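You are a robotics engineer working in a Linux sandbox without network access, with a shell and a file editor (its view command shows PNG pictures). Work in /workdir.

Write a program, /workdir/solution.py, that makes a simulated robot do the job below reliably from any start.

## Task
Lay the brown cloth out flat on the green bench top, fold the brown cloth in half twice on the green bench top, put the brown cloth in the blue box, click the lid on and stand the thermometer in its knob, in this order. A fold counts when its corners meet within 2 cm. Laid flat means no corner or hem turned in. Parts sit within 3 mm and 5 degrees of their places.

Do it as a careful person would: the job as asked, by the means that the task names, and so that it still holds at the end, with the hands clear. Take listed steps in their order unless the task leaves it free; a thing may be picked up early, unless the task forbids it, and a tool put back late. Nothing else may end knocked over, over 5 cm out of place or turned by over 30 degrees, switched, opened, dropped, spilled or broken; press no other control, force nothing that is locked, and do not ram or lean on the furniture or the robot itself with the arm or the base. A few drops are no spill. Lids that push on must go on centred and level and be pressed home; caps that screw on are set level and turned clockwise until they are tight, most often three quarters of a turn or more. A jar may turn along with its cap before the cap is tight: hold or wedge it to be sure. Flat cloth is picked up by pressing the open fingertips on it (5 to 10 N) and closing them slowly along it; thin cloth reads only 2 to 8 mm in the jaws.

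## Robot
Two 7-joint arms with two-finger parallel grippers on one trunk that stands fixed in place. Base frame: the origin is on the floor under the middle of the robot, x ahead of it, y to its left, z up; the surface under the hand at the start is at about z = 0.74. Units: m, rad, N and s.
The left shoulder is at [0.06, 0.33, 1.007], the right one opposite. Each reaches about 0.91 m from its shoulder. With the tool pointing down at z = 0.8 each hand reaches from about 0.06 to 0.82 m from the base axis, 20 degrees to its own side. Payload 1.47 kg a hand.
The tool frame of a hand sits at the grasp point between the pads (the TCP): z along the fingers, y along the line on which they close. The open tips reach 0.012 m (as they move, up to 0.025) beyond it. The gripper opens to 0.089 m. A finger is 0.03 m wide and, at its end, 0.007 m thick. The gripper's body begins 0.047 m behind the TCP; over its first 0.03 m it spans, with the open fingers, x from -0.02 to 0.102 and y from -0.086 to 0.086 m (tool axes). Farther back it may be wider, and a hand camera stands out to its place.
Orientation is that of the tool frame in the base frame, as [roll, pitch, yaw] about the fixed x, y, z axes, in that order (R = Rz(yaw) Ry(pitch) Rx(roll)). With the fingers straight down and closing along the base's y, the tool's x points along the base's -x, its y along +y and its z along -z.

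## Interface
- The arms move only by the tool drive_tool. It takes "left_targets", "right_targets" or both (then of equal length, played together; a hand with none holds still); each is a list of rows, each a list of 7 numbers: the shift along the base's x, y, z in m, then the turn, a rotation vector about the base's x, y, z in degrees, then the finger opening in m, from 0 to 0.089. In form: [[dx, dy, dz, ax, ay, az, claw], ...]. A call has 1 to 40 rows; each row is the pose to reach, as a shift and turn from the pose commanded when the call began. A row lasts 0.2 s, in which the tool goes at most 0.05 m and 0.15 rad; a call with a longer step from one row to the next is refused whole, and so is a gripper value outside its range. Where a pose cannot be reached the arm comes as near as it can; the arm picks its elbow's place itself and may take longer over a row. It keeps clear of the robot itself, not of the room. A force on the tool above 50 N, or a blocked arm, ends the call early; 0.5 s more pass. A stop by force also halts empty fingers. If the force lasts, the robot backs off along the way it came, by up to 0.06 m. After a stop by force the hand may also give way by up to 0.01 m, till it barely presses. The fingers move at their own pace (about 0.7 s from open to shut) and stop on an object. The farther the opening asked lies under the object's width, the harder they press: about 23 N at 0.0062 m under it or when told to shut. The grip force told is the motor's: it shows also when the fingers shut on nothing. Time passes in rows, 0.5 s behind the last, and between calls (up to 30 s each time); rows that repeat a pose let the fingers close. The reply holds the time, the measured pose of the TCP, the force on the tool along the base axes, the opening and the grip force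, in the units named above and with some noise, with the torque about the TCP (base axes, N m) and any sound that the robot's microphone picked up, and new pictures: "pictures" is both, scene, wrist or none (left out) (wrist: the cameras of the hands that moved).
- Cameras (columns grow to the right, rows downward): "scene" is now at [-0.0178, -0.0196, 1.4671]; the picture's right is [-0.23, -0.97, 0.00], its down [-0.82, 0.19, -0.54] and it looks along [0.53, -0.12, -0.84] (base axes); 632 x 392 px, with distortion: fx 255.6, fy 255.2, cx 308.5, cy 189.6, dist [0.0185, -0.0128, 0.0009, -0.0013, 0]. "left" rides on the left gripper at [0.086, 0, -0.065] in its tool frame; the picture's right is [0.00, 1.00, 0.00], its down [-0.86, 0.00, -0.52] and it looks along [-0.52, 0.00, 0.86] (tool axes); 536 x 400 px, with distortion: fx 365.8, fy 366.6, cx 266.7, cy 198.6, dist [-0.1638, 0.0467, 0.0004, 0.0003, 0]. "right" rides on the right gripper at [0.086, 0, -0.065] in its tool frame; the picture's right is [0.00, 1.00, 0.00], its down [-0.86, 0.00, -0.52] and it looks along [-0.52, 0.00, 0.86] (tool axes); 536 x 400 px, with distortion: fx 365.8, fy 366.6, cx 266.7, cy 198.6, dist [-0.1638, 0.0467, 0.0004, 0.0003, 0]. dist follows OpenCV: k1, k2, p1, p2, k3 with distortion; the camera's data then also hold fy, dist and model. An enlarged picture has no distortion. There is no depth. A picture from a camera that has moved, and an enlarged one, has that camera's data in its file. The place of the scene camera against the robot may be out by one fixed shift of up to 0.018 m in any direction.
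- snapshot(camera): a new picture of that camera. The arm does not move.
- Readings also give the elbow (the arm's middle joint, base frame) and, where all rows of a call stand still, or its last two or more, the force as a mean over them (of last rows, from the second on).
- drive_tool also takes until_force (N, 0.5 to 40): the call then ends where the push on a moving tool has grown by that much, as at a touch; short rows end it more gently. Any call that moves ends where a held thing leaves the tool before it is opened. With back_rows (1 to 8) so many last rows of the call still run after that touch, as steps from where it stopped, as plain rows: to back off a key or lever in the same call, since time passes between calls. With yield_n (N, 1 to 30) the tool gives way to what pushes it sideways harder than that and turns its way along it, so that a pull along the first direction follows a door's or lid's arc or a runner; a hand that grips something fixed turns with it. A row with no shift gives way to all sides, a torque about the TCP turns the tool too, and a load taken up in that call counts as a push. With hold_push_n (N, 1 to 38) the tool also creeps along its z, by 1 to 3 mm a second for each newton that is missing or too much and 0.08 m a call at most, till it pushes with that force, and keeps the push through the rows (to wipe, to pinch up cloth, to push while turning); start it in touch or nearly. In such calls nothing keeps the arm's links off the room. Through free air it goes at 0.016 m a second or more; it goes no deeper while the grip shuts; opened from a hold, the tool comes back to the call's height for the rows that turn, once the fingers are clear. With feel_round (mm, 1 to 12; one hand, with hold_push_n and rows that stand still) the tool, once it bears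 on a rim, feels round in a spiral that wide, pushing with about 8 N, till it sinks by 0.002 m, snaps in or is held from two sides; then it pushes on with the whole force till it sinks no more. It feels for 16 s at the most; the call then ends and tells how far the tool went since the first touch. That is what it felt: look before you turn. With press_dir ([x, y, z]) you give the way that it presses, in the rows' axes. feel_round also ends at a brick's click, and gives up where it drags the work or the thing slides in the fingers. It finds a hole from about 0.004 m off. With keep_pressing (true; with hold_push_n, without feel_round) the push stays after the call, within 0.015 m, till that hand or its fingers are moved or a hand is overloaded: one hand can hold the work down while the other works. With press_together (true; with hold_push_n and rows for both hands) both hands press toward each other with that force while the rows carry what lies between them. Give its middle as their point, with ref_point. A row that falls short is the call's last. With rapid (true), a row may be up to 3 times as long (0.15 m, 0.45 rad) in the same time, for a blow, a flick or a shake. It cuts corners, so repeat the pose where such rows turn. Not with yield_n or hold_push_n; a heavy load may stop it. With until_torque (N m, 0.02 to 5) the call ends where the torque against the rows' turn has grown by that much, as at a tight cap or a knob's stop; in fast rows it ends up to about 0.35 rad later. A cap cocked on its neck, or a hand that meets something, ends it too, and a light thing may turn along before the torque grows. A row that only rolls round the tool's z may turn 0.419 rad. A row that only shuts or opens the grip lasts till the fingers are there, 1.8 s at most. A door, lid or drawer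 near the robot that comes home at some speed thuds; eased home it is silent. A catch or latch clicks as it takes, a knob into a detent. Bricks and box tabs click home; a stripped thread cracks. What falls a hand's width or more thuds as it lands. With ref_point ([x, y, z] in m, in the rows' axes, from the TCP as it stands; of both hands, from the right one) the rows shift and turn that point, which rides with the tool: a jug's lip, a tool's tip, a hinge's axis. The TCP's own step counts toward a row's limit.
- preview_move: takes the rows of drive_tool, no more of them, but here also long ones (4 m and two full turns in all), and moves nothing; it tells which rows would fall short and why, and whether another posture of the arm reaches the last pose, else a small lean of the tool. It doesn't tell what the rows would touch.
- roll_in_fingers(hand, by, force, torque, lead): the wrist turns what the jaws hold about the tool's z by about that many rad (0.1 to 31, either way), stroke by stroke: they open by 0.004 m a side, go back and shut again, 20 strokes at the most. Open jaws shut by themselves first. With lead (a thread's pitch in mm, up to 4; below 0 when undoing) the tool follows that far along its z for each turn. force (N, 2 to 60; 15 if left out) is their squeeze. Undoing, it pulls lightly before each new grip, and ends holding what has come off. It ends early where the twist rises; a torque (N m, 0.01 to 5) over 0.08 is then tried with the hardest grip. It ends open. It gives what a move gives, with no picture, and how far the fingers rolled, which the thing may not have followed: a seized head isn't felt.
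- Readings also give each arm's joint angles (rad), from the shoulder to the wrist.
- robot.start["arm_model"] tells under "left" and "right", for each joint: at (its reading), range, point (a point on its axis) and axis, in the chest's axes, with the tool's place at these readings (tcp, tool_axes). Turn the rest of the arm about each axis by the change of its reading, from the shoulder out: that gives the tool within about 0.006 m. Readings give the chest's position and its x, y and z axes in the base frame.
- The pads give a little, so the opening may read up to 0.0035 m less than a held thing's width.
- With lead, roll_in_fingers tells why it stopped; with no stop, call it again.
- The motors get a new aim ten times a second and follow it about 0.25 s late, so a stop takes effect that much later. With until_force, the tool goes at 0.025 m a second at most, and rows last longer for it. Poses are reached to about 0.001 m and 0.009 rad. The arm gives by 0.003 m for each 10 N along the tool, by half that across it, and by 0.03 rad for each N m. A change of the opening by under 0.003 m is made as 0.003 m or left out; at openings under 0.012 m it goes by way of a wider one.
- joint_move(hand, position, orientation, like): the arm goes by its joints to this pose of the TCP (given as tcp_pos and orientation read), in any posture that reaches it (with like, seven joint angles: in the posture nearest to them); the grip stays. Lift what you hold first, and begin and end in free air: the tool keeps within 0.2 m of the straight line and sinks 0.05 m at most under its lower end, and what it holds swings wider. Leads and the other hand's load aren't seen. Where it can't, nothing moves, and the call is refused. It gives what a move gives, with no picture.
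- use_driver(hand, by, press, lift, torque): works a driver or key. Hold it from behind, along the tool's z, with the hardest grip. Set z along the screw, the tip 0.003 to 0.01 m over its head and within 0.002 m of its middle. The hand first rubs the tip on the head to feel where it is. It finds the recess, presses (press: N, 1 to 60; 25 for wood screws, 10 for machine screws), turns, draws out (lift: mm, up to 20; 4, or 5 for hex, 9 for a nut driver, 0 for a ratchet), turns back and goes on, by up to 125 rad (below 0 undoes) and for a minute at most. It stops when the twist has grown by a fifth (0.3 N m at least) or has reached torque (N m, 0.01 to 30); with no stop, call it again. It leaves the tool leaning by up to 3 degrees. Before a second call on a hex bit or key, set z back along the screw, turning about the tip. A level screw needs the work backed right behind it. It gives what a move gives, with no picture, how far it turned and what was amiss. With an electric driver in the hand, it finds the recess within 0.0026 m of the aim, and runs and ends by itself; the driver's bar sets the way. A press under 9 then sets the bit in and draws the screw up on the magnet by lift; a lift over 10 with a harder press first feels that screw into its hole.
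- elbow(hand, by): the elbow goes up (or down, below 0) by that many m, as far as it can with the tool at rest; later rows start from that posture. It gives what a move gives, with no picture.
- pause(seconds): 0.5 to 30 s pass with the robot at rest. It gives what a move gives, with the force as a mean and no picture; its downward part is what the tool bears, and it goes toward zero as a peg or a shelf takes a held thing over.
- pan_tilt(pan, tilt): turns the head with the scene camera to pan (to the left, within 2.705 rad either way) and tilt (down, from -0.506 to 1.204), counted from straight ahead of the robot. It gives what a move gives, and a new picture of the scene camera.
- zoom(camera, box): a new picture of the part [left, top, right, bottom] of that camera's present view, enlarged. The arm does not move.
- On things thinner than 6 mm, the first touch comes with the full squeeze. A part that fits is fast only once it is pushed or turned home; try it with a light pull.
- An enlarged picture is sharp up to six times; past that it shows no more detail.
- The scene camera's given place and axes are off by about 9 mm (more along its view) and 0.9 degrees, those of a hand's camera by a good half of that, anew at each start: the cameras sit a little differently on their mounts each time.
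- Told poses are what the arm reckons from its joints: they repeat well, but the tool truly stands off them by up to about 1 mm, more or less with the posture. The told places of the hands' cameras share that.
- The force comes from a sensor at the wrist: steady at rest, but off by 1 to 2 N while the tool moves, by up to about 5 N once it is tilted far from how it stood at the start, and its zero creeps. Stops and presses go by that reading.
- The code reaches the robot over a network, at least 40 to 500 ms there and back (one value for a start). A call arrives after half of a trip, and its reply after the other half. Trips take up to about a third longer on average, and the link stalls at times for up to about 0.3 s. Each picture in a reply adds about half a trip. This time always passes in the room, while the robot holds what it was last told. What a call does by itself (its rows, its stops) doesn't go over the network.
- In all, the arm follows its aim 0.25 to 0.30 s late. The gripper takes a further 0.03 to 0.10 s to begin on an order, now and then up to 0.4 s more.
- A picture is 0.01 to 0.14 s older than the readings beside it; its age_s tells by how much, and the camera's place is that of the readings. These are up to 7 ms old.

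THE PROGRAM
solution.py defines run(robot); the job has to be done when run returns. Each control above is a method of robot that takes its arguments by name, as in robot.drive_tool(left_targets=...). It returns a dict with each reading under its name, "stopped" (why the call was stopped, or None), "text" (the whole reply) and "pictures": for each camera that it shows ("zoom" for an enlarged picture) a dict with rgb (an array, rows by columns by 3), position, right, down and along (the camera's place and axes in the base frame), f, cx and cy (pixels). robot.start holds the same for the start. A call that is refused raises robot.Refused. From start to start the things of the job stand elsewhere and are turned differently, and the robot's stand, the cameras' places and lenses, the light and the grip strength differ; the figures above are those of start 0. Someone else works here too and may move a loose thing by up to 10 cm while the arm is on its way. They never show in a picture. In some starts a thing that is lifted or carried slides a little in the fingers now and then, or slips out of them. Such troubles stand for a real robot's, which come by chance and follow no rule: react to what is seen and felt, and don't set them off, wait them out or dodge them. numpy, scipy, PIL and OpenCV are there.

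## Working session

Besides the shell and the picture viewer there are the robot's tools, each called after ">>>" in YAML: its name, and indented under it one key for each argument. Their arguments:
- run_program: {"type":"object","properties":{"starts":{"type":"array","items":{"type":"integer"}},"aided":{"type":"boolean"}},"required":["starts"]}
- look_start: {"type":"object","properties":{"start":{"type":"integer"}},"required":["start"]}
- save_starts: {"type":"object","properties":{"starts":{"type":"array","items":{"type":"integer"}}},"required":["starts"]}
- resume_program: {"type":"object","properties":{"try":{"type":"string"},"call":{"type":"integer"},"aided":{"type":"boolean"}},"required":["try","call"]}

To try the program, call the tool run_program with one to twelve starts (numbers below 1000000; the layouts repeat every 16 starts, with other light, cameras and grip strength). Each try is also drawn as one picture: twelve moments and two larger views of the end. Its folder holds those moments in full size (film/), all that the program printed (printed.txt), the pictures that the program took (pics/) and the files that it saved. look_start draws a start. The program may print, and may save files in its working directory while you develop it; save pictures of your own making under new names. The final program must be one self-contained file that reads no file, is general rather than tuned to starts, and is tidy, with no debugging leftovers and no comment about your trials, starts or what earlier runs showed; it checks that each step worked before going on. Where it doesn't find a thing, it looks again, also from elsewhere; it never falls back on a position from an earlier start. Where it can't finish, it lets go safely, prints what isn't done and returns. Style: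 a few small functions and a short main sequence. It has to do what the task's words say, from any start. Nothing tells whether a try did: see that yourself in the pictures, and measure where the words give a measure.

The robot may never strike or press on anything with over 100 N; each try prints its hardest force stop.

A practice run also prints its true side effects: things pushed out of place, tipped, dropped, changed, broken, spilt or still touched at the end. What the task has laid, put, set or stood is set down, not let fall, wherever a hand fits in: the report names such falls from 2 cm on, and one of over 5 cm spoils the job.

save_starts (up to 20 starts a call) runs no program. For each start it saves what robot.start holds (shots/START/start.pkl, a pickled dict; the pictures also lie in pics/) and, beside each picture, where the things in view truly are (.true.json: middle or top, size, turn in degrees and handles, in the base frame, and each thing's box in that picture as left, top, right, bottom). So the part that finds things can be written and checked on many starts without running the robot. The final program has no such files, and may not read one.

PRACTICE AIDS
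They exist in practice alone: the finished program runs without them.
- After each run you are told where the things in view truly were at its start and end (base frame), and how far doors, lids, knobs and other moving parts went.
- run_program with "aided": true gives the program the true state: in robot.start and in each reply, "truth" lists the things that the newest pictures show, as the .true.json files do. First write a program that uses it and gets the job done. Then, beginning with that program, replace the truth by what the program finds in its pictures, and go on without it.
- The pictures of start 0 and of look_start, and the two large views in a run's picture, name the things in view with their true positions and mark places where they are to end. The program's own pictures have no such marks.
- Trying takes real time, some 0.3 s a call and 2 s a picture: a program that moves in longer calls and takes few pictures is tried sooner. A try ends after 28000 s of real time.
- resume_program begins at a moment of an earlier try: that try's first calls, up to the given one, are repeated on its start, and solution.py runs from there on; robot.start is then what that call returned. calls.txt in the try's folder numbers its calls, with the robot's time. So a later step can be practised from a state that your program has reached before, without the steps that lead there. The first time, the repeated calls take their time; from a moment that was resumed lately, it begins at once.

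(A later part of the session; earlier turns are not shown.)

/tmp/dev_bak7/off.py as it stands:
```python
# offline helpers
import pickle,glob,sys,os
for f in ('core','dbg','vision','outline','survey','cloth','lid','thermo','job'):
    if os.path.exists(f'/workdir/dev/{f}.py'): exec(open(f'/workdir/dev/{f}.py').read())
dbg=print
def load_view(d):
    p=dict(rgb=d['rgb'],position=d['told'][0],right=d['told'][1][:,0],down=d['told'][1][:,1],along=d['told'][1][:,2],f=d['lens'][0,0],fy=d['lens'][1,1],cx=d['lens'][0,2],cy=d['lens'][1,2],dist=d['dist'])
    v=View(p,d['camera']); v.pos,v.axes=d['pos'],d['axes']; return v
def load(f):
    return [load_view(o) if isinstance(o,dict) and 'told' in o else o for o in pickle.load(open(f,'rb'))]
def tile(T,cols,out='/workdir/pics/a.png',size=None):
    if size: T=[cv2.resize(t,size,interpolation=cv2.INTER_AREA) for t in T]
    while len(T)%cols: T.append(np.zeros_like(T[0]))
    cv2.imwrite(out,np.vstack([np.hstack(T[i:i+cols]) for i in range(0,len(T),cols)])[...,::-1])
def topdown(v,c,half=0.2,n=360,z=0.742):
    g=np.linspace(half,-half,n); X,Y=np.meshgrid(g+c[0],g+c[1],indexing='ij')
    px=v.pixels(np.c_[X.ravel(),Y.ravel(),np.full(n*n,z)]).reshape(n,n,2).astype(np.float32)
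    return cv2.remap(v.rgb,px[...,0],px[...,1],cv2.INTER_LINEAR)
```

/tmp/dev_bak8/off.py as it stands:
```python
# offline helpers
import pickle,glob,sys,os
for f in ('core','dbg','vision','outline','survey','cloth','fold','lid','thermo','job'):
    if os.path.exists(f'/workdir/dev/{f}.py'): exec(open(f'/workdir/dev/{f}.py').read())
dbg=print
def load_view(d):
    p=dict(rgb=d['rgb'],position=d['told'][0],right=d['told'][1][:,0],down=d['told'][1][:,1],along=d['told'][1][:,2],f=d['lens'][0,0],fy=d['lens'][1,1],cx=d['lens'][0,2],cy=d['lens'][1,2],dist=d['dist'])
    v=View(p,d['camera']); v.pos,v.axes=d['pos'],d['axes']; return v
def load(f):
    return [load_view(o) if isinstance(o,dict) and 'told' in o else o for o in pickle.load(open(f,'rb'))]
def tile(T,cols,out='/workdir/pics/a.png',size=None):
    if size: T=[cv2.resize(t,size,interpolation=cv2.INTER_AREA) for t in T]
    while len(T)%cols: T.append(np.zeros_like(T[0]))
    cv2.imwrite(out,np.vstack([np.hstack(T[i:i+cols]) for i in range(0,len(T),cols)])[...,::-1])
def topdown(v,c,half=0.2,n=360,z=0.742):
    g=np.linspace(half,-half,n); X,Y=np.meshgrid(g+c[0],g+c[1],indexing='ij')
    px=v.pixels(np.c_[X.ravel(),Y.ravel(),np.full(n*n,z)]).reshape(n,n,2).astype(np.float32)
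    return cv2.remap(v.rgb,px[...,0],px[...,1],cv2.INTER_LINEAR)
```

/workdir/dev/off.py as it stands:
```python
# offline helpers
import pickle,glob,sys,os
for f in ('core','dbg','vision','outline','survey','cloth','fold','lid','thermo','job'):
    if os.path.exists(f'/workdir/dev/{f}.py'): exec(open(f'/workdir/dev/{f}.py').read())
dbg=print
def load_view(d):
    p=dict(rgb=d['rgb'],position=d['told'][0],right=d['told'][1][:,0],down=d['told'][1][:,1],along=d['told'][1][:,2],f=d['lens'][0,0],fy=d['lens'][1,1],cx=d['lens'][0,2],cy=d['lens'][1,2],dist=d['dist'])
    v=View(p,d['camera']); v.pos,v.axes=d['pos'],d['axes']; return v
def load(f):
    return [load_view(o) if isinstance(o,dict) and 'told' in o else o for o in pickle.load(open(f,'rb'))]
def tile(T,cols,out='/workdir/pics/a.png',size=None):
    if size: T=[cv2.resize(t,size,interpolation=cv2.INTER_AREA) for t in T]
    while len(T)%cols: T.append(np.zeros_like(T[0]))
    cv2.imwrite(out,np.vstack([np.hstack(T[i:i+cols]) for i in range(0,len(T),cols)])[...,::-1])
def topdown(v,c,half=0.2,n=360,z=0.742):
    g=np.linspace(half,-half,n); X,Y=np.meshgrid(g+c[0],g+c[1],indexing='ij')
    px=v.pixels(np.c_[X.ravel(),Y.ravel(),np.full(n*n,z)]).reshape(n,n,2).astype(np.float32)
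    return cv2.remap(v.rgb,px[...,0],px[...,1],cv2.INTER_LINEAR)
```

>>> run_program:
  starts: [0,1,2,3,4,5,6,7,8,9,10,11]
  aided: true

```text
start 0: the program ran to its end; ended at 439 s after 217 calls; force stops 0; side effects: none; picture: runs/050_start0/film.png
truly, at the start (base frame, m): brown cloth middle [0.44, -0.105, 0.758], its own corners [[0.477, -0.031, 0.741], [0.545, -0.1, 0.742], [0.331, -0.171, 0.741], [0.345, 0.009, 0.742]], 33% lying open; green bench top top [0.6, -0.1, 0.74], turned -90.0 degrees; blue box top [0.47, -0.425, 0.798], turned -90.0 degrees; thermometer middle [0.311, 0.16, 0.76], turned 68.0 degrees; white lid middle [0.599, 0.144, 0.76], turned 70.0 degrees; blue box middle [0.47, -0.425, 0.791], turned -90.0 degrees; thermometer stand middle [0.33, 0.225, 0.758], turned -90.0 degrees
truly, at the end (base frame, m): brown cloth middle [0.527, -0.082, 0.744], its own corners [[0.353, -0.09, 0.759], [0.558, -0.147, 0.742], [0.695, 0.045, 0.742], [0.378, 0.039, 0.745]], 63% lying open; green bench top top [0.6, -0.1, 0.74], turned -90.0 degrees; blue box top [0.47, -0.425, 0.798], turned -90.0 degrees; thermometer middle [0.311, 0.16, 0.76], turned 68.0 degrees; white lid middle [0.599, 0.294, 0.76], turned 87.0 degrees; blue box middle [0.47, -0.425, 0.791], turned -90.0 degrees; thermometer stand middle [0.33, 0.225, 0.758], turned -90.0 degrees
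Trouble: a move was cut short: stopped in row 6 (left hand): the held thing left the tool; the commanded pose is now the measured one
Trouble: the cloth does not come out neat

start 1: the program ran to its end; ended at 476 s after 243 calls; force stops 0; side effects: none; picture: runs/050_start1/film.png
truly, at the start (base frame, m): brown cloth middle [0.533, 0.068, 0.755], its own corners [[0.577, 0.116, 0.741], [0.644, 0.084, 0.744], [0.451, -0.044, 0.741], [0.462, 0.175, 0.742]], 37% lying open; green bench top top [0.65, 0.05, 0.74], turned -90.0 degrees; blue box top [0.52, -0.275, 0.798], turned -90.0 degrees; thermometer middle [0.434, 0.282, 0.76], turned -84.0 degrees; white lid middle [0.706, 0.415, 0.76], turned -58.0 degrees; blue box middle [0.52, -0.275, 0.791], turned -90.0 degrees; thermometer stand middle [0.386, 0.375, 0.758], turned -94.0 degrees
truly, at the end (base frame, m): brown cloth middle [0.509, 0.081, 0.741], its own corners [[0.672, 0.242, 0.745], [0.356, 0.244, 0.741], [0.345, -0.078, 0.741], [0.668, -0.079, 0.742]], 98% lying open; green bench top top [0.65, 0.05, 0.74], turned -90.0 degrees; blue box top [0.52, -0.275, 0.798], turned -90.0 degrees; thermometer middle [0.494, 0.382, 0.76], turned -165.0 degrees; white lid middle [0.707, 0.435, 0.76], turned -90.0 degrees; thermometer stand middle [0.386, 0.375, 0.758], turned -94.0 degrees; blue box middle [0.52, -0.275, 0.791], turned -90.0 degrees
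Trouble: the cloth does not come out neat

start 2: the program ran to its end; ended at 437 s after 237 calls; force stops 0; side effects: none; picture: runs/050_start2/film.png
truly, at the start (base frame, m): brown cloth middle [0.513, -0.011, 0.757], its own corners [[0.579, 0.024, 0.741], [0.617, -0.043, 0.747], [0.4, -0.076, 0.741], [0.486, 0.124, 0.741]], 35% lying open; green bench top top [0.7, 0.05, 0.74], turned -90.0 degrees; blue box top [0.57, -0.275, 0.798], turned -90.0 degrees; thermometer middle [0.541, 0.241, 0.76], turned -147.0 degrees; white lid middle [0.756, 0.336, 0.76], turned 8.0 degrees; blue box middle [0.57, -0.275, 0.791], turned -90.0 degrees; thermometer stand middle [0.43, 0.375, 0.758], turned -90.0 degrees
truly, at the end (base frame, m): brown cloth middle [0.54, 0.104, 0.744], its own corners [[0.356, -0.021, 0.741], [0.441, 0.285, 0.755], [0.628, 0.24, 0.754], [0.65, -0.074, 0.759]], 81% lying open; green bench top top [0.7, 0.05, 0.74], turned -90.0 degrees; blue box top [0.57, -0.275, 0.798], turned -90.0 degrees; thermometer middle [0.541, 0.377, 0.76], turned 134.0 degrees; white lid middle [0.737, 0.436, 0.76], turned 0.0 degrees; thermometer stand middle [0.43, 0.375, 0.758], turned -90.0 degrees; blue box middle [0.57, -0.275, 0.791], turned -90.0 degrees
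Trouble: the cloth does not come out neat

start 3: the program ran to its end; ended at 430 s after 203 calls; force stops 0; side effects: cb cloth is still touched; picture: runs/050_start3/film.png
truly, at the start (base frame, m): brown cloth middle [0.485, 0.02, 0.756], its own corners [[0.538, 0.059, 0.741], [0.59, 0.013, 0.741], [0.404, -0.063, 0.741], [0.453, 0.128, 0.742]], 29% lying open; green bench top top [0.65, 0.05, 0.74], turned -90.0 degrees; blue box top [0.52, -0.275, 0.798], turned -90.0 degrees; thermometer middle [0.421, 0.217, 0.76], turned 108.0 degrees; white lid middle [0.707, 0.322, 0.76], turned 110.0 degrees; thermometer stand middle [0.38, 0.375, 0.758], turned -90.0 degrees; blue box middle [0.52, -0.275, 0.791], turned -90.0 degrees
truly, at the end (base frame, m): brown cloth middle [0.388, 0.417, 0.897], its own corners [[0.394, 0.315, 0.761], [0.444, 0.422, 0.817], [0.381, 0.462, 1.115], [0.392, 0.386, 0.821]], 12% lying open; green bench top top [0.65, 0.05, 0.74], turned -90.0 degrees; blue box top [0.52, -0.275, 0.798], turned -90.0 degrees; thermometer middle [0.458, 0.385, 0.759], turned 68.0 degrees; white lid middle [0.707, 0.442, 0.76], turned 90.0 degrees; thermometer stand middle [0.373, 0.376, 0.758], turned -95.0 degrees; blue box middle [0.52, -0.275, 0.791], turned -90.0 degrees
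Trouble: the cloth does not come out neat

start 4: the program ran to its end; ended at 419 s after 213 calls; force stops 0; side effects: none; picture: runs/050_start4/film.png
truly, at the start (base frame, m): brown cloth middle [0.487, -0.034, 0.757], its own corners [[0.529, 0.016, 0.741], [0.589, -0.031, 0.741], [0.406, -0.157, 0.742], [0.424, 0.081, 0.742]], 33% lying open; green bench top top [0.6, 0.0, 0.74], turned -90.0 degrees; blue box top [0.47, -0.325, 0.798], turned -90.0 degrees; thermometer middle [0.302, 0.284, 0.768], turned 79.0 degrees; white lid middle [0.588, 0.375, 0.76], turned 116.0 degrees; thermometer stand middle [0.324, 0.321, 0.758], turned -111.0 degrees; blue box middle [0.47, -0.325, 0.791], turned -90.0 degrees
truly, at the end (base frame, m): brown cloth middle [0.557, 0.022, 0.743], its own corners [[0.429, 0.193, 0.749], [0.405, -0.128, 0.741], [0.592, -0.137, 0.742], [0.599, 0.156, 0.742]], 75% lying open; green bench top top [0.6, 0.0, 0.74], turned -90.0 degrees; blue box top [0.47, -0.325, 0.798], turned -90.0 degrees; thermometer middle [0.302, 0.284, 0.768], turned 79.0 degrees; white lid middle [0.587, 0.394, 0.76], turned 90.0 degrees; blue box middle [0.47, -0.325, 0.791], turned -90.0 degrees; thermometer stand middle [0.324, 0.321, 0.758], turned -111.0 degrees
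Trouble: the cloth does not come out neat

start 5: the program ran to its end; ended at 473 s after 250 calls; force stops 0; side effects: none; picture: runs/050_start5/film.png
truly, at the start (base frame, m): brown cloth middle [0.443, -0.038, 0.755], its own corners [[0.5, 0.003, 0.741], [0.547, -0.057, 0.749], [0.336, -0.086, 0.741], [0.395, 0.085, 0.742]], 30% lying open; green bench top top [0.6, 0.0, 0.74], turned -90.0 degrees; blue box top [0.47, -0.325, 0.798], turned -90.0 degrees; thermometer middle [0.325, 0.114, 0.76], turned 130.0 degrees; white lid middle [0.54, 0.387, 0.76], turned 111.0 degrees; thermometer stand middle [0.309, 0.218, 0.758], turned -95.0 degrees; blue box middle [0.47, -0.325, 0.791], turned -90.0 degrees
truly, at the end (base frame, m): brown cloth middle [0.547, -0.009, 0.744], its own corners [[0.376, 0.132, 0.748], [0.406, -0.168, 0.741], [0.607, -0.129, 0.758], [0.631, 0.144, 0.762]], 80% lying open; green bench top top [0.6, 0.0, 0.74], turned -90.0 degrees; blue box top [0.47, -0.325, 0.798], turned -90.0 degrees; thermometer middle [0.326, 0.336, 0.76], turned 40.0 degrees; white lid middle [0.54, 0.388, 0.76], turned 89.0 degrees; blue box middle [0.47, -0.325, 0.791], turned -90.0 degrees; thermometer stand middle [0.309, 0.218, 0.758], turned -95.0 degrees
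Trouble: a move was cut short: stopped in row 5 (left hand): the held thing left the tool; the commanded pose is now the measured one
Trouble: the cloth does not come out neat

start 6: the program ran to its end; ended at 472 s after 243 calls; force stops 0; side effects: none; picture: runs/050_start6/film.png
truly, at the start (base frame, m): brown cloth middle [0.515, 0.082, 0.756], its own corners [[0.569, 0.121, 0.741], [0.618, 0.088, 0.752], [0.45, -0.022, 0.741], [0.506, 0.191, 0.742]], 33% lying open; green bench top top [0.65, 0.05, 0.74], turned -90.0 degrees; blue box top [0.52, -0.275, 0.798], turned -90.0 degrees; thermometer middle [0.492, 0.308, 0.76], turned 58.0 degrees; white lid middle [0.773, 0.264, 0.76], turned -107.0 degrees; blue box middle [0.52, -0.275, 0.791], turned -90.0 degrees; thermometer stand middle [0.38, 0.375, 0.758], turned -90.0 degrees
truly, at the end (base frame, m): brown cloth middle [0.518, 0.084, 0.746], its own corners [[0.35, 0.208, 0.746], [0.366, 0.036, 0.741], [0.605, -0.013, 0.743], [0.56, 0.16, 0.741]], 55% lying open; green bench top top [0.65, 0.05, 0.74], turned -90.0 degrees; blue box top [0.52, -0.275, 0.798], turned -90.0 degrees; thermometer middle [0.492, 0.308, 0.76], turned 58.0 degrees; white lid middle [0.733, 0.442, 0.76], turned -89.0 degrees; thermometer stand middle [0.38, 0.375, 0.758], turned -90.0 degrees; blue box middle [0.52, -0.275, 0.791], turned -90.0 degrees
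Trouble: the cloth does not come out neat

start 7: the program ran to its end; ended at 522 s after 244 calls; force stops 0; side effects: none; picture: runs/050_start7/film.png
truly, at the start (base frame, m): brown cloth middle [0.442, 0.07, 0.758], its own corners [[0.457, 0.14, 0.741], [0.532, 0.1, 0.741], [0.34, -0.013, 0.741], [0.354, 0.171, 0.742]], 31% lying open; green bench top top [0.6, 0.05, 0.74], turned -90.0 degrees; blue box top [0.47, -0.275, 0.798], turned -90.0 degrees; thermometer middle [0.291, 0.289, 0.76], turned -15.0 degrees; white lid middle [0.652, 0.374, 0.76], turned 45.0 degrees; blue box middle [0.47, -0.275, 0.791], turned -90.0 degrees; thermometer stand middle [0.341, 0.375, 0.758], turned -81.0 degrees
truly, at the end (base frame, m): brown cloth middle [0.518, 0.122, 0.744], its own corners [[0.604, 0.212, 0.75], [0.6, -0.033, 0.762], [0.345, -0.008, 0.756], [0.381, 0.243, 0.741]], 74% lying open; green bench top top [0.6, 0.05, 0.74], turned -90.0 degrees; blue box top [0.47, -0.275, 0.798], turned -90.0 degrees; thermometer middle [0.312, 0.49, 0.76], turned -108.0 degrees; white lid middle [0.652, 0.435, 0.76], turned 90.0 degrees; thermometer stand middle [0.341, 0.375, 0.758], turned -81.0 degrees; blue box middle [0.47, -0.275, 0.791], turned -90.0 degrees
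Trouble: the cloth does not come out neat

start 8: the program ran to its end; ended at 453 s after 217 calls; force stops 0; side effects: none; picture: runs/050_start8/film.png
truly, at the start (base frame, m): brown cloth middle [0.397, 0.034, 0.757], its own corners [[0.457, 0.062, 0.741], [0.497, -0.005, 0.743], [0.279, 0.01, 0.741], [0.369, 0.16, 0.742]], 31% lying open; green bench top top [0.55, 0.05, 0.74], turned -90.0 degrees; blue box top [0.42, -0.275, 0.798], turned -90.0 degrees; thermometer middle [0.298, 0.465, 0.76], turned 0.0 degrees; white lid middle [0.584, 0.379, 0.76], turned -17.0 degrees; blue box middle [0.42, -0.275, 0.791], turned -90.0 degrees; thermometer stand middle [0.28, 0.375, 0.758], turned -90.0 degrees
truly, at the end (base frame, m): brown cloth middle [0.498, 0.117, 0.745], its own corners [[0.666, -0.033, 0.745], [0.568, 0.11, 0.741], [0.356, 0.291, 0.741], [0.343, -0.028, 0.741]], 81% lying open; green bench top top [0.55, 0.05, 0.74], turned -90.0 degrees; blue box top [0.42, -0.275, 0.798], turned -90.0 degrees; thermometer middle [0.298, 0.465, 0.76], turned 0.0 degrees; white lid middle [0.586, 0.44, 0.76], turned 0.0 degrees; thermometer stand middle [0.28, 0.375, 0.758], turned -90.0 degrees; blue box middle [0.42, -0.275, 0.791], turned -90.0 degrees
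Trouble: the knob does not look as it should
Trouble: the cloth does not come out neat

start 9: the program ran to its end; ended at 483 s after 225 calls; force stops 0; side effects: none; picture: runs/050_start9/film.png
truly, at the start (base frame, m): brown cloth middle [0.428, 0.004, 0.756], its own corners [[0.463, 0.061, 0.741], [0.537, 0.034, 0.744], [0.334, -0.088, 0.743], [0.336, 0.098, 0.742]], 32% lying open; green bench top top [0.6, 0.05, 0.74], turned -90.0 degrees; blue box top [0.47, -0.275, 0.798], turned -90.0 degrees; thermometer middle [0.362, 0.386, 0.768], turned -112.0 degrees; white lid middle [0.626, 0.288, 0.76], turned 164.0 degrees; blue box middle [0.47, -0.275, 0.791], turned -90.0 degrees; thermometer stand middle [0.372, 0.415, 0.758], turned -94.0 degrees
truly, at the end (base frame, m): brown cloth middle [0.538, 0.097, 0.743], its own corners [[0.667, -0.084, 0.746], [0.622, 0.195, 0.741], [0.403, 0.213, 0.749], [0.353, -0.024, 0.747]], 84% lying open; green bench top top [0.6, 0.05, 0.74], turned -90.0 degrees; blue box top [0.47, -0.275, 0.798], turned -90.0 degrees; thermometer middle [0.278, 0.4, 0.76], turned -51.0 degrees; white lid middle [0.624, 0.449, 0.76], turned 180.0 degrees; thermometer stand middle [0.361, 0.429, 0.758], turned -101.0 degrees; blue box middle [0.47, -0.275, 0.791], turned -90.0 degrees
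Trouble: the cloth does not come out neat

start 10: the program ran to its end; ended at 446 s after 212 calls; force stops 0; side effects: none; picture: runs/050_start10/film.png
truly, at the start (base frame, m): brown cloth middle [0.505, 0.051, 0.755], its own corners [[0.572, 0.099, 0.743], [0.612, 0.021, 0.743], [0.38, -0.008, 0.744], [0.436, 0.173, 0.742]], 33% lying open; green bench top top [0.65, 0.05, 0.74], turned -90.0 degrees; blue box top [0.52, -0.275, 0.798], turned -90.0 degrees; thermometer middle [0.445, 0.469, 0.76], turned -170.0 degrees; white lid middle [0.701, 0.223, 0.76], turned 80.0 degrees; thermometer stand middle [0.38, 0.375, 0.758], turned -90.0 degrees; blue box middle [0.52, -0.275, 0.791], turned -90.0 degrees
truly, at the end (base frame, m): brown cloth middle [0.524, 0.105, 0.743], its own corners [[0.337, -0.017, 0.744], [0.615, -0.076, 0.76], [0.596, 0.238, 0.748], [0.422, 0.295, 0.741]], 82% lying open; green bench top top [0.65, 0.05, 0.74], turned -90.0 degrees; blue box top [0.52, -0.275, 0.798], turned -90.0 degrees; thermometer middle [0.445, 0.469, 0.76], turned -170.0 degrees; white lid middle [0.721, 0.443, 0.76], turned 80.0 degrees; thermometer stand middle [0.38, 0.375, 0.758], turned -90.0 degrees; blue box middle [0.52, -0.275, 0.791], turned -90.0 degrees
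Trouble: the cloth does not come out neat

start 11: the program ran to its end; ended at 476 s after 243 calls; force stops 0; side effects: none; picture: runs/050_start11/film.png
truly, at the start (base frame, m): brown cloth middle [0.58, 0.005, 0.756], its own corners [[0.616, 0.06, 0.741], [0.668, 0.025, 0.741], [0.488, -0.059, 0.741], [0.506, 0.12, 0.742]], 31% lying open; green bench top top [0.7, 0.0, 0.74], turned -90.0 degrees; blue box top [0.57, -0.325, 0.798], turned -90.0 degrees; thermometer middle [0.431, 0.18, 0.76], turned 160.0 degrees; white lid middle [0.677, 0.335, 0.76], turned 147.0 degrees; blue box middle [0.57, -0.325, 0.791], turned -90.0 degrees; thermometer stand middle [0.43, 0.325, 0.758], turned -90.0 degrees
truly, at the end (base frame, m): brown cloth middle [0.539, 0.021, 0.744], its own corners [[0.351, 0.143, 0.746], [0.447, -0.136, 0.775], [0.638, -0.126, 0.77], [0.622, 0.181, 0.767]], 73% lying open; green bench top top [0.7, 0.0, 0.74], turned -90.0 degrees; blue box top [0.57, -0.325, 0.798], turned -90.0 degrees; thermometer middle [0.51, 0.417, 0.76], turned 79.0 degrees; white lid middle [0.742, 0.394, 0.76], turned 180.0 degrees; thermometer stand middle [0.43, 0.325, 0.758], turned -90.0 degrees; blue box middle [0.57, -0.325, 0.791], turned -90.0 degrees
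Trouble: the knob is not where it was looked for
Trouble: the cloth does not come out neat
```

```bash
cd /workdir; python3 dig.py 050 | cut -c1-260; python3 folds.py 050; ROWS=1 python3 /tmp/seq.py 10 190 $(for s in 0 1 2 3 4 5 6 7 8 9 10 11; do echo 050_start$s; done)
```

```text
== 050_start0
   VARIANT {} /workdir/runs/050_start0 0
   VARIANT {'grip': 'end'} /workdir/runs/050_start0 0
    FAILED a move was cut short: stopped in row 6 (left hand): the held thing left the tool; the commanded pose is now the measured on
    -> open 0.33 diag 202 z[0, 1, 0, 1] | 015 018 023 | STAGE -1 real 73
    0.0 4.6 3.0 -> open 0.53 diag 226 z[0, 21, 12, 4] | 012 007 012 | STAGE -1 real 248
    2.3 2.3 -> open 0.68 diag 148 z[0, 3, 4, 2] | 141 088 012 | STAGE -1 real 413
    2.3 1.9 -> open 0.59 diag 228 z[8, 31, 0, 0] | 017 012 017 | STAGE -1 real 589
    3.4 2.3 -> box open 0.17 diag 196 z[62, 212, 266, 124] top 1.068
    -> open 0.54 diag 195 z[3, 1, 0, 0] | 059 053 018 | STAGE -1 real 828
    2.7 2.3 -> open 0.58 diag 254 z[12, 1, 0, 0] | 012 009 014 | STAGE -1 real 1001
    2.3 1.9 FAILED the cloth does not come out neat
== 050_start1
   VARIANT {'slean': 3.2, 'rock': 4} /workdir/runs/050_start1 1
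   VARIANT {'grip': 'end', 'aside': 0.05} /workdir/runs/050_start1 1
    -> open 0.37 diag 203 z[0, 3, 0, 1] | 096 083 014 | STAGE -1 real 90
    2.0/3.2 -> open 0.74 diag 328 z[0, 3, 16, 5] | 021 015 003 | STAGE -1 real 221
    2.9/2.0 -> open 0.59 diag 255 z[11, 0, 9, 22] | 016 012 013 | STAGE -1 real 327
    3.2 2.3 -> open 0.77 diag 348 z[3, 2, 8, 8] | 008 013 025 | STAGE -1 real 494
    2.3/2.9 -> open 0.73 diag 277 z[24, 0, 0, 22] | 032 024 005 | STAGE -1 real 613
    2.9/2.3 -> open 0.73 diag 346 z[4, 20, 21, 2] | 014 013 034 | STAGE -1 real 705
    2.9/2.3 -> open 0.56 diag 242 z[5, 0, 24, 35] | 022 016 010 | STAGE -1 real 792
    2.3 2.3 -> open 0.59 diag 138 z[4, 8, 5, 6] | 052 047 012 | STAGE -1 real 940
    2.3/2.9 -> open 0.73 diag 291 z[4, 0, 2, 0] | 006 005 019 | STAGE -1 real 1053
    3.2/1.7 FAILED the cloth does not come out neat
== 050_start2
   VARIANT {} /workdir/runs/050_start2 2
   VARIANT {'grip': 'corner', 'bite4': 0.045} /workdir/runs/050_start2 2
    -> open 0.35 diag 205 z[0, 6, 0, 0] | 034 062 019 | STAGE -1 real 88
    2.0 0.0 3.2 -> box open 0.14 diag 330 z[52, 82, 320, 297] top 1.08
    -> open 0.77 diag 326 z[1, 0, 9, 17] | 007 006 012 | STAGE -1 real 243
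    2.8/2.4 -> open 0.75 diag 349 z[9, 25, 8, 3] | 016 011 012 | STAGE -1 real 323
    2.8/2.4 -> open 0.74 diag 293 z[12, 0, 21, 21] | 020 018 022 | STAGE -1 real 424
    2.4/2.4 -> open 0.73 diag 337 z[15, 13, 12, 0] | 014 010 003 | STAGE -1 real 535
    2.4/2.4 -> open 0.61 diag 279 z[5, 0, 9, 21] | 022 014 018 | STAGE -1 real 649
    2.8/2.4 -> open 0.78 diag 366 z[4, 0, 10, 7] | 006 005 006 | STAGE -1 real 754
    3.2/2.8 -> box open 0.15 diag 363 z[58, 70, 281, 286] top 1.067
    -> open 0.82 diag 363 z[0, 0, 0, 0] | 012 008 018 | STAGE -1 real 857
    2.4/2.8 -> open 0.83 diag 377 z[4, 15, 0, 2] | 011 009 002 | STAGE -1 real 955
    2.8/2.0 FAILED the cloth does not come out neat
== 050_start3
   VARIANT {'slean': 3.2, 'rock': 4} /workdir/runs/050_start3 3
   VARIANT {'grip': 'end'} /workdir/runs/050_start3 3
    -> open 0.29 diag 179 z[0, 0, 0, 1] | 025 047 019 | STAGE -1 real 87
    1.9 3.1 -> open 0.6 diag 215 z[4, 0, 0, 9] | 007 007 021 | STAGE -1 real 238
    2.8/2.5 -> open 0.81 diag 354 z[1, 1, 16, 3] | 008 004 022 | STAGE -1 real 334
    0.0/2.8 1.9 -> open 0.93 diag 422 z[7, 0, 0, 0] | 011 009 004 | STAGE -1 real 481
    2.8/1.9 -> open 0.17 diag 56 z[0, 76, 368, 78] | 024 025 018 | STAGE -1 real 597
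    6.5 -> open 0.14 diag 73 z[1, 80, 377, 80] | 013 025 041 | STAGE -1 real 756
    5.6 -> open 0.15 diag 69 z[5, 79, 375, 81] | 037 048 025 | STAGE -1 real 927
    3.7 -> open 0.12 diag 62 z[11, 71, 376, 80] | 055 040 038 | STAGE -1 real 1080
    6.8 FAILED the cloth does not come out neat
== 050_start4
   VARIANT {} /workdir/runs/050_start4 4
   VARIANT {'grip': 'end', 'aside': 0.05} /workdir/runs/050_start4 4
    -> open 0.33 diag 199 z[0, 0, 1, 1] | 024 034 016 | STAGE -1 real 62
    0.0 2.3 2.9 -> open 0.7 diag 322 z[2, 6, 4, 29] | 010 008 005 | STAGE -1 real 234
    2.9/2.3 -> open 0.68 diag 246 z[21, 49, 0, 1] | 022 029 002 | STAGE -1 real 340
    2.3/2.9 -> open 0.74 diag 356 z[14, 4, 8, 16] | 012 008 034 | STAGE -1 real 432
    2.3/2.3 -> open 0.72 diag 318 z[12, 0, 2, 0] | 004 006 009 | STAGE -1 real 554
    2.9/1.6 2.0 -> open 0.7 diag 312 z[20, 2, 2, 0] | 018 013 023 | STAGE -1 real 709
    2.3 2.3 -> open 0.58 diag 309 z[8, 0, 10, 26] | 029 018 047 | STAGE -1 real 850
    2.9/2.3 -> open 0.75 diag 346 z[9, 0, 0, 0] | 003 010 012 | STAGE -1 real 951
    2.9/3.6 -> box open 0.16 diag 297 z[122, 105, 279, 283] top 1.066
    FAILED the cloth does not come out neat
== 050_start5
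   VARIANT {'slean': 3.2, 'rock': 4} /workdir/runs/050_start5 5
   VARIANT {'grip': 'corner', 'bite4': 0.045} /workdir/runs/050_start5 5
    FAILED a move was cut short: stopped in row 5 (left hand): the held thing left the tool; the commanded pose is now the measured on
    -> open 0.3 diag 187 z[0, 8, 0, 1] | 035 041 016 | STAGE -1 real 109
    2.1 7.5 -> open 0.78 diag 335 z[0, 0, 9, 7] | 021 017 007 | STAGE -1 real 265
    2.3/1.6 2.1 -> open 0.79 diag 357 z[10, 7, 14, 0] | 014 010 003 | STAGE -1 real 398
    2.3/2.9 -> open 0.82 diag 377 z[8, 0, 9, 13] | 023 017 008 | STAGE -1 real 502
    2.3/2.1 -> open 0.73 diag 345 z[14, 14, 7, 0] | 015 010 030 | STAGE -1 real 613
    2.3/2.9 -> open 0.8 diag 330 z[3, 0, 20, 33] | 035 027 021 | STAGE -1 real 711
    2.3/2.1 -> box open 0.15 diag 393 z[327, 331, 60, 56] top 1.072
    -> open 0.72 diag 337 z[6, 25, 9, 0] | 006 007 028 | STAGE -1 real 792
    2.3/2.9 -> open 0.88 diag 361 z[5, 0, 10, 13] | 022 021 009 | STAGE -1 real 898
    2.3/2.1 -> open 0.72 diag 339 z[12, 14, 7, 0] | 013 014 023 | STAGE -1 real 995
    2.3/2.3 FAILED the cloth does not come out neat
== 050_start6
   VARIANT {} /workdir/runs/050_start6 6
   VARIANT {'grip': 'end'} /workdir/runs/050_start6 6
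    -> open 0.33 diag 152 z[0, 11, 0, 1] | 044 043 016 | STAGE -1 real 58
    1.9 2.6 -> open 0.7 diag 342 z[0, 4, 15, 23] | 013 009 024 | STAGE -1 real 214
    2.9/3.8 -> open 0.66 diag 278 z[6, 34, 0, 7] | 022 014 009 | STAGE -1 real 309
    2.6 2.6 -> open 0.54 diag 209 z[3, 4, 4, 18] | 011 010 008 | STAGE -1 real 447
    2.6 2.9 -> open 0.7 diag 321 z[15, 7, 0, 0] | 006 005 007 | STAGE -1 real 618
    2.6 2.6 -> open 0.64 diag 240 z[5, 2, 4, 19] | 034 023 012 | STAGE -1 real 752
    2.9/2.6 -> open 0.71 diag 316 z[5, 5, 2, 0] | 009 006 009 | STAGE -1 real 840
    2.9/2.6 -> open 0.82 diag 387 z[8, 11, 2, 1] | 006 005 006 | STAGE -1 real 939
    2.6/2.6 -> open 0.8 diag 380 z[5, 5, 0, 27] | 009 010 004 | STAGE -1 real 1031
    3.2 3.5 FAILED the cloth does not come out neat
== 050_start7
   VARIANT {'slean': 3.2, 'rock': 4} /workdir/runs/050_start7 7
   VARIANT {'grip': 'end', 'aside': 0.05} /workdir/runs/050_start7 7
    -> open 0.31 diag 192 z[0, 0, 0, 1] | 019 021 013 | STAGE -1 real 100
    1.3 0.0 2.6 2.6 -> open 0.64 diag 309 z[5, 0, 6, 20] | 036 026 012 | STAGE -1 real 341
    2.9/1.9 -> open 0.87 diag 406 z[25, 24, 15, 1] | 012 009 010 | STAGE -1 real 444
    2.6/2.6 -> open 0.8 diag 374 z[0, 0, 41, 12] | 013 018 010 | STAGE -1 real 550
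    3.5/4.5 -> box open 0.17 diag 317 z[93, 80, 268, 297] top 1.071
    -> open 0.81 diag 372 z[0, 0, 29, 2] | 010 007 007 | STAGE -1 real 674
    3.5/1.9 -> open 0.84 diag 402 z[36, 25, 14, 2] | 014 010 020 | STAGE -1 real 761
    2.6/2.9 -> open 0.82 diag 327 z[3, 0, 10, 21] | 046 033 005 | STAGE -1 real 861
    2.9/2.6 -> open 0.8 diag 374 z[10, 18, 9, 4] | 022 016 016 | STAGE -1 real 954
    1.9/2.6 -> open 0.72 diag 346 z[5, 3, 19, 14] | 009 010 033 | STAGE -1 real 1063
    2.6/1.9 FAILED the cloth does not come out neat
== 050_start8
   VARIANT {} /workdir/runs/050_start8 8
   VARIANT {'grip': 'corner', 'bite4': 0.045} /workdir/runs/050_start8 8
    FAILED the knob does not look as it should
    -> open 0.31 diag 185 z[0, 2, 0, 1] | 030 036 018 | STAGE -1 real 76
    0.9 2.5 8.7 -> box open 0.12 diag 269 z[65, 56, 290, 285] top 1.074
    -> open 0.48 diag 275 z[0, 0, 2, 26] | 019 016 016 | STAGE -1 real 265
    2.5/2.5 -> box open 0.18 diag 356 z[330, 305, 64, 59] top 1.073
    -> open 0.69 diag 309 z[26, 2, 4, 8] | 020 038 014 | STAGE -1 real 381
    2.8 1.9 -> box open 0.13 diag 267 z[315, 269, 67, 74] top 1.082
    -> open 0.75 diag 326 z[10, 2, 1, 15] | 018 012 008 | STAGE -1 real 577
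    2.5 2.8 -> open 0.52 diag 249 z[2, 0, 14, 26] | 011 016 016 | STAGE -1 real 726
    3.1/2.8 -> box open 0.16 diag 172 z[274, 92, 169, 273] top 1.071
    -> open 0.47 diag 168 z[0, 0, 0, 0] | 021 031 019 | STAGE -1 real 860
    1.9 2.5 -> open 0.54 diag 265 z[3, 10, 3, 0] | 039 040 008 | STAGE -1 real 1067
    2.5/1.9 FAILED the cloth does not come out neat
== 050_start9
   VARIANT {'slean': 3.2, 'rock': 4} /workdir/runs/050_start9 9
   VARIANT {'grip': 'end'} /workdir/runs/050_start9 9
    -> open 0.32 diag 197 z[0, 3, 2, 1] | 044 031 019 | STAGE -1 real 62
    2.3 2.1 -> open 0.55 diag 156 z[3, 12, 1, 4] | 059 048 009 | STAGE -1 real 223
    2.3 2.3 -> open 0.72 diag 284 z[2, 30, 0, 0] | 045 038 003 | STAGE -1 real 379
    2.3/2.3 -> open 0.77 diag 392 z[0, 23, 14, 22] | 006 016 035 | STAGE -1 real 489
    2.3 2.3 -> open 0.74 diag 274 z[2, 34, 3, 5] | 047 039 006 | STAGE -1 real 645
    2.1/2.7 -> open 0.77 diag 387 z[0, 26, 9, 18] | 007 018 027 | STAGE -1 real 729
    2.3/2.3 -> open 0.77 diag 301 z[7, 2, 3, 14] | 034 029 003 | STAGE -1 real 840
    2.3/2.3 -> open 0.28 diag 209 z[0, 23, -163, -100] | 039 036 022 | STAGE -1 real 954
    3.6 -> open 0.31 diag 34 z[8, 29, 8, 46] | 033 032 034 | STAGE -1 real 1087
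    2.1/1.7 FAILED the cloth does not come out neat
== 050_start10
   VARIANT {} /workdir/runs/050_start10 10
   VARIANT {'grip': 'end', 'aside': 0.05} /workdir/runs/050_start10 10
    -> open 0.33 diag 220 z[2, 2, 3, 1] | 029 021 022 | STAGE -1 real 73
    1.8 2.4 -> open 0.71 diag 260 z[4, 0, 2, 11] | 034 025 008 | STAGE -1 real 219
    0.0/2.4 2.1 -> open 0.81 diag 388 z[16, 0, 1, 9] | 010 007 007 | STAGE -1 real 351
    2.8/2.1 -> open 0.84 diag 386 z[1, 26, 12, 4] | 011 009 005 | STAGE -1 real 456
    2.4/2.8 -> open 0.82 diag 384 z[14, 0, 2, 26] | 013 009 003 | STAGE -1 real 564
    2.4/2.1 -> open 0.81 diag 370 z[5, 28, 8, 0] | 008 007 005 | STAGE -1 real 658
    2.1/2.4 -> open 0.82 diag 376 z[8, 0, 3, 28] | 016 011 002 | STAGE -1 real 739
    2.4/2.1 -> open 0.8 diag 368 z[3, 25, 5, 0] | 007 007 006 | STAGE -1 real 836
    2.1/2.4 -> open 0.79 diag 371 z[0, 0, 4, 29] | 004 006 004 | STAGE -1 real 923
    2.4/2.1 FAILED the cloth does not come out neat
== 050_start11
   VARIANT {'slean': 3.2, 'rock': 4} /workdir/runs/050_start11 11
   VARIANT {'grip': 'corner', 'bite4': 0.045} /workdir/runs/050_start11 11
    FAILED the knob is not where it was looked for
    -> open 0.31 diag 175 z[0, 0, 0, 1] | 027 041 015 | STAGE -1 real 105
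    0.0 0.0 2.8 4.5 -> box open 0.15 diag 282 z[55, 130, 294, 280] top 1.085
    -> open 0.63 diag 290 z[0, 0, 8, 0] | 035 026 015 | STAGE -1 real 308
    2.5/2.5 -> open 0.82 diag 376 z[2, 2, 0, 0] | 009 011 003 | STAGE -1 real 425
    2.5/2.8 -> open 0.76 diag 370 z[0, 24, 27, 26] | 007 011 026 | STAGE -1 real 516
    2.0/2.5 -> open 0.72 diag 326 z[5, 0, 0, 0] | 009 009 011 | STAGE -1 real 633
    2.8/1.7 FAILED the cloth has slipped out of the fingers
    -> open 0.34 diag 87 z[0, 0, 20, 42] | 052 047 074 | STAGE -1 real 745
    2.5/2.0 -> open 0.81 diag 341 z[12, 1, 7, 2] | 013 010 003 | STAGE -1 real 865
    2.5/2.0 -> open 0.77 diag 358 z[5, 29, 8, 15] | 012 012 024 | STAGE -1 real 956
    2.5/2.5 -> open 0.74 diag 272 z[10, 5, 6, 0] | 040 030 006 | STAGE -1 real 1073
    2.0/2.5 FAILED the cloth does not come out neat
```

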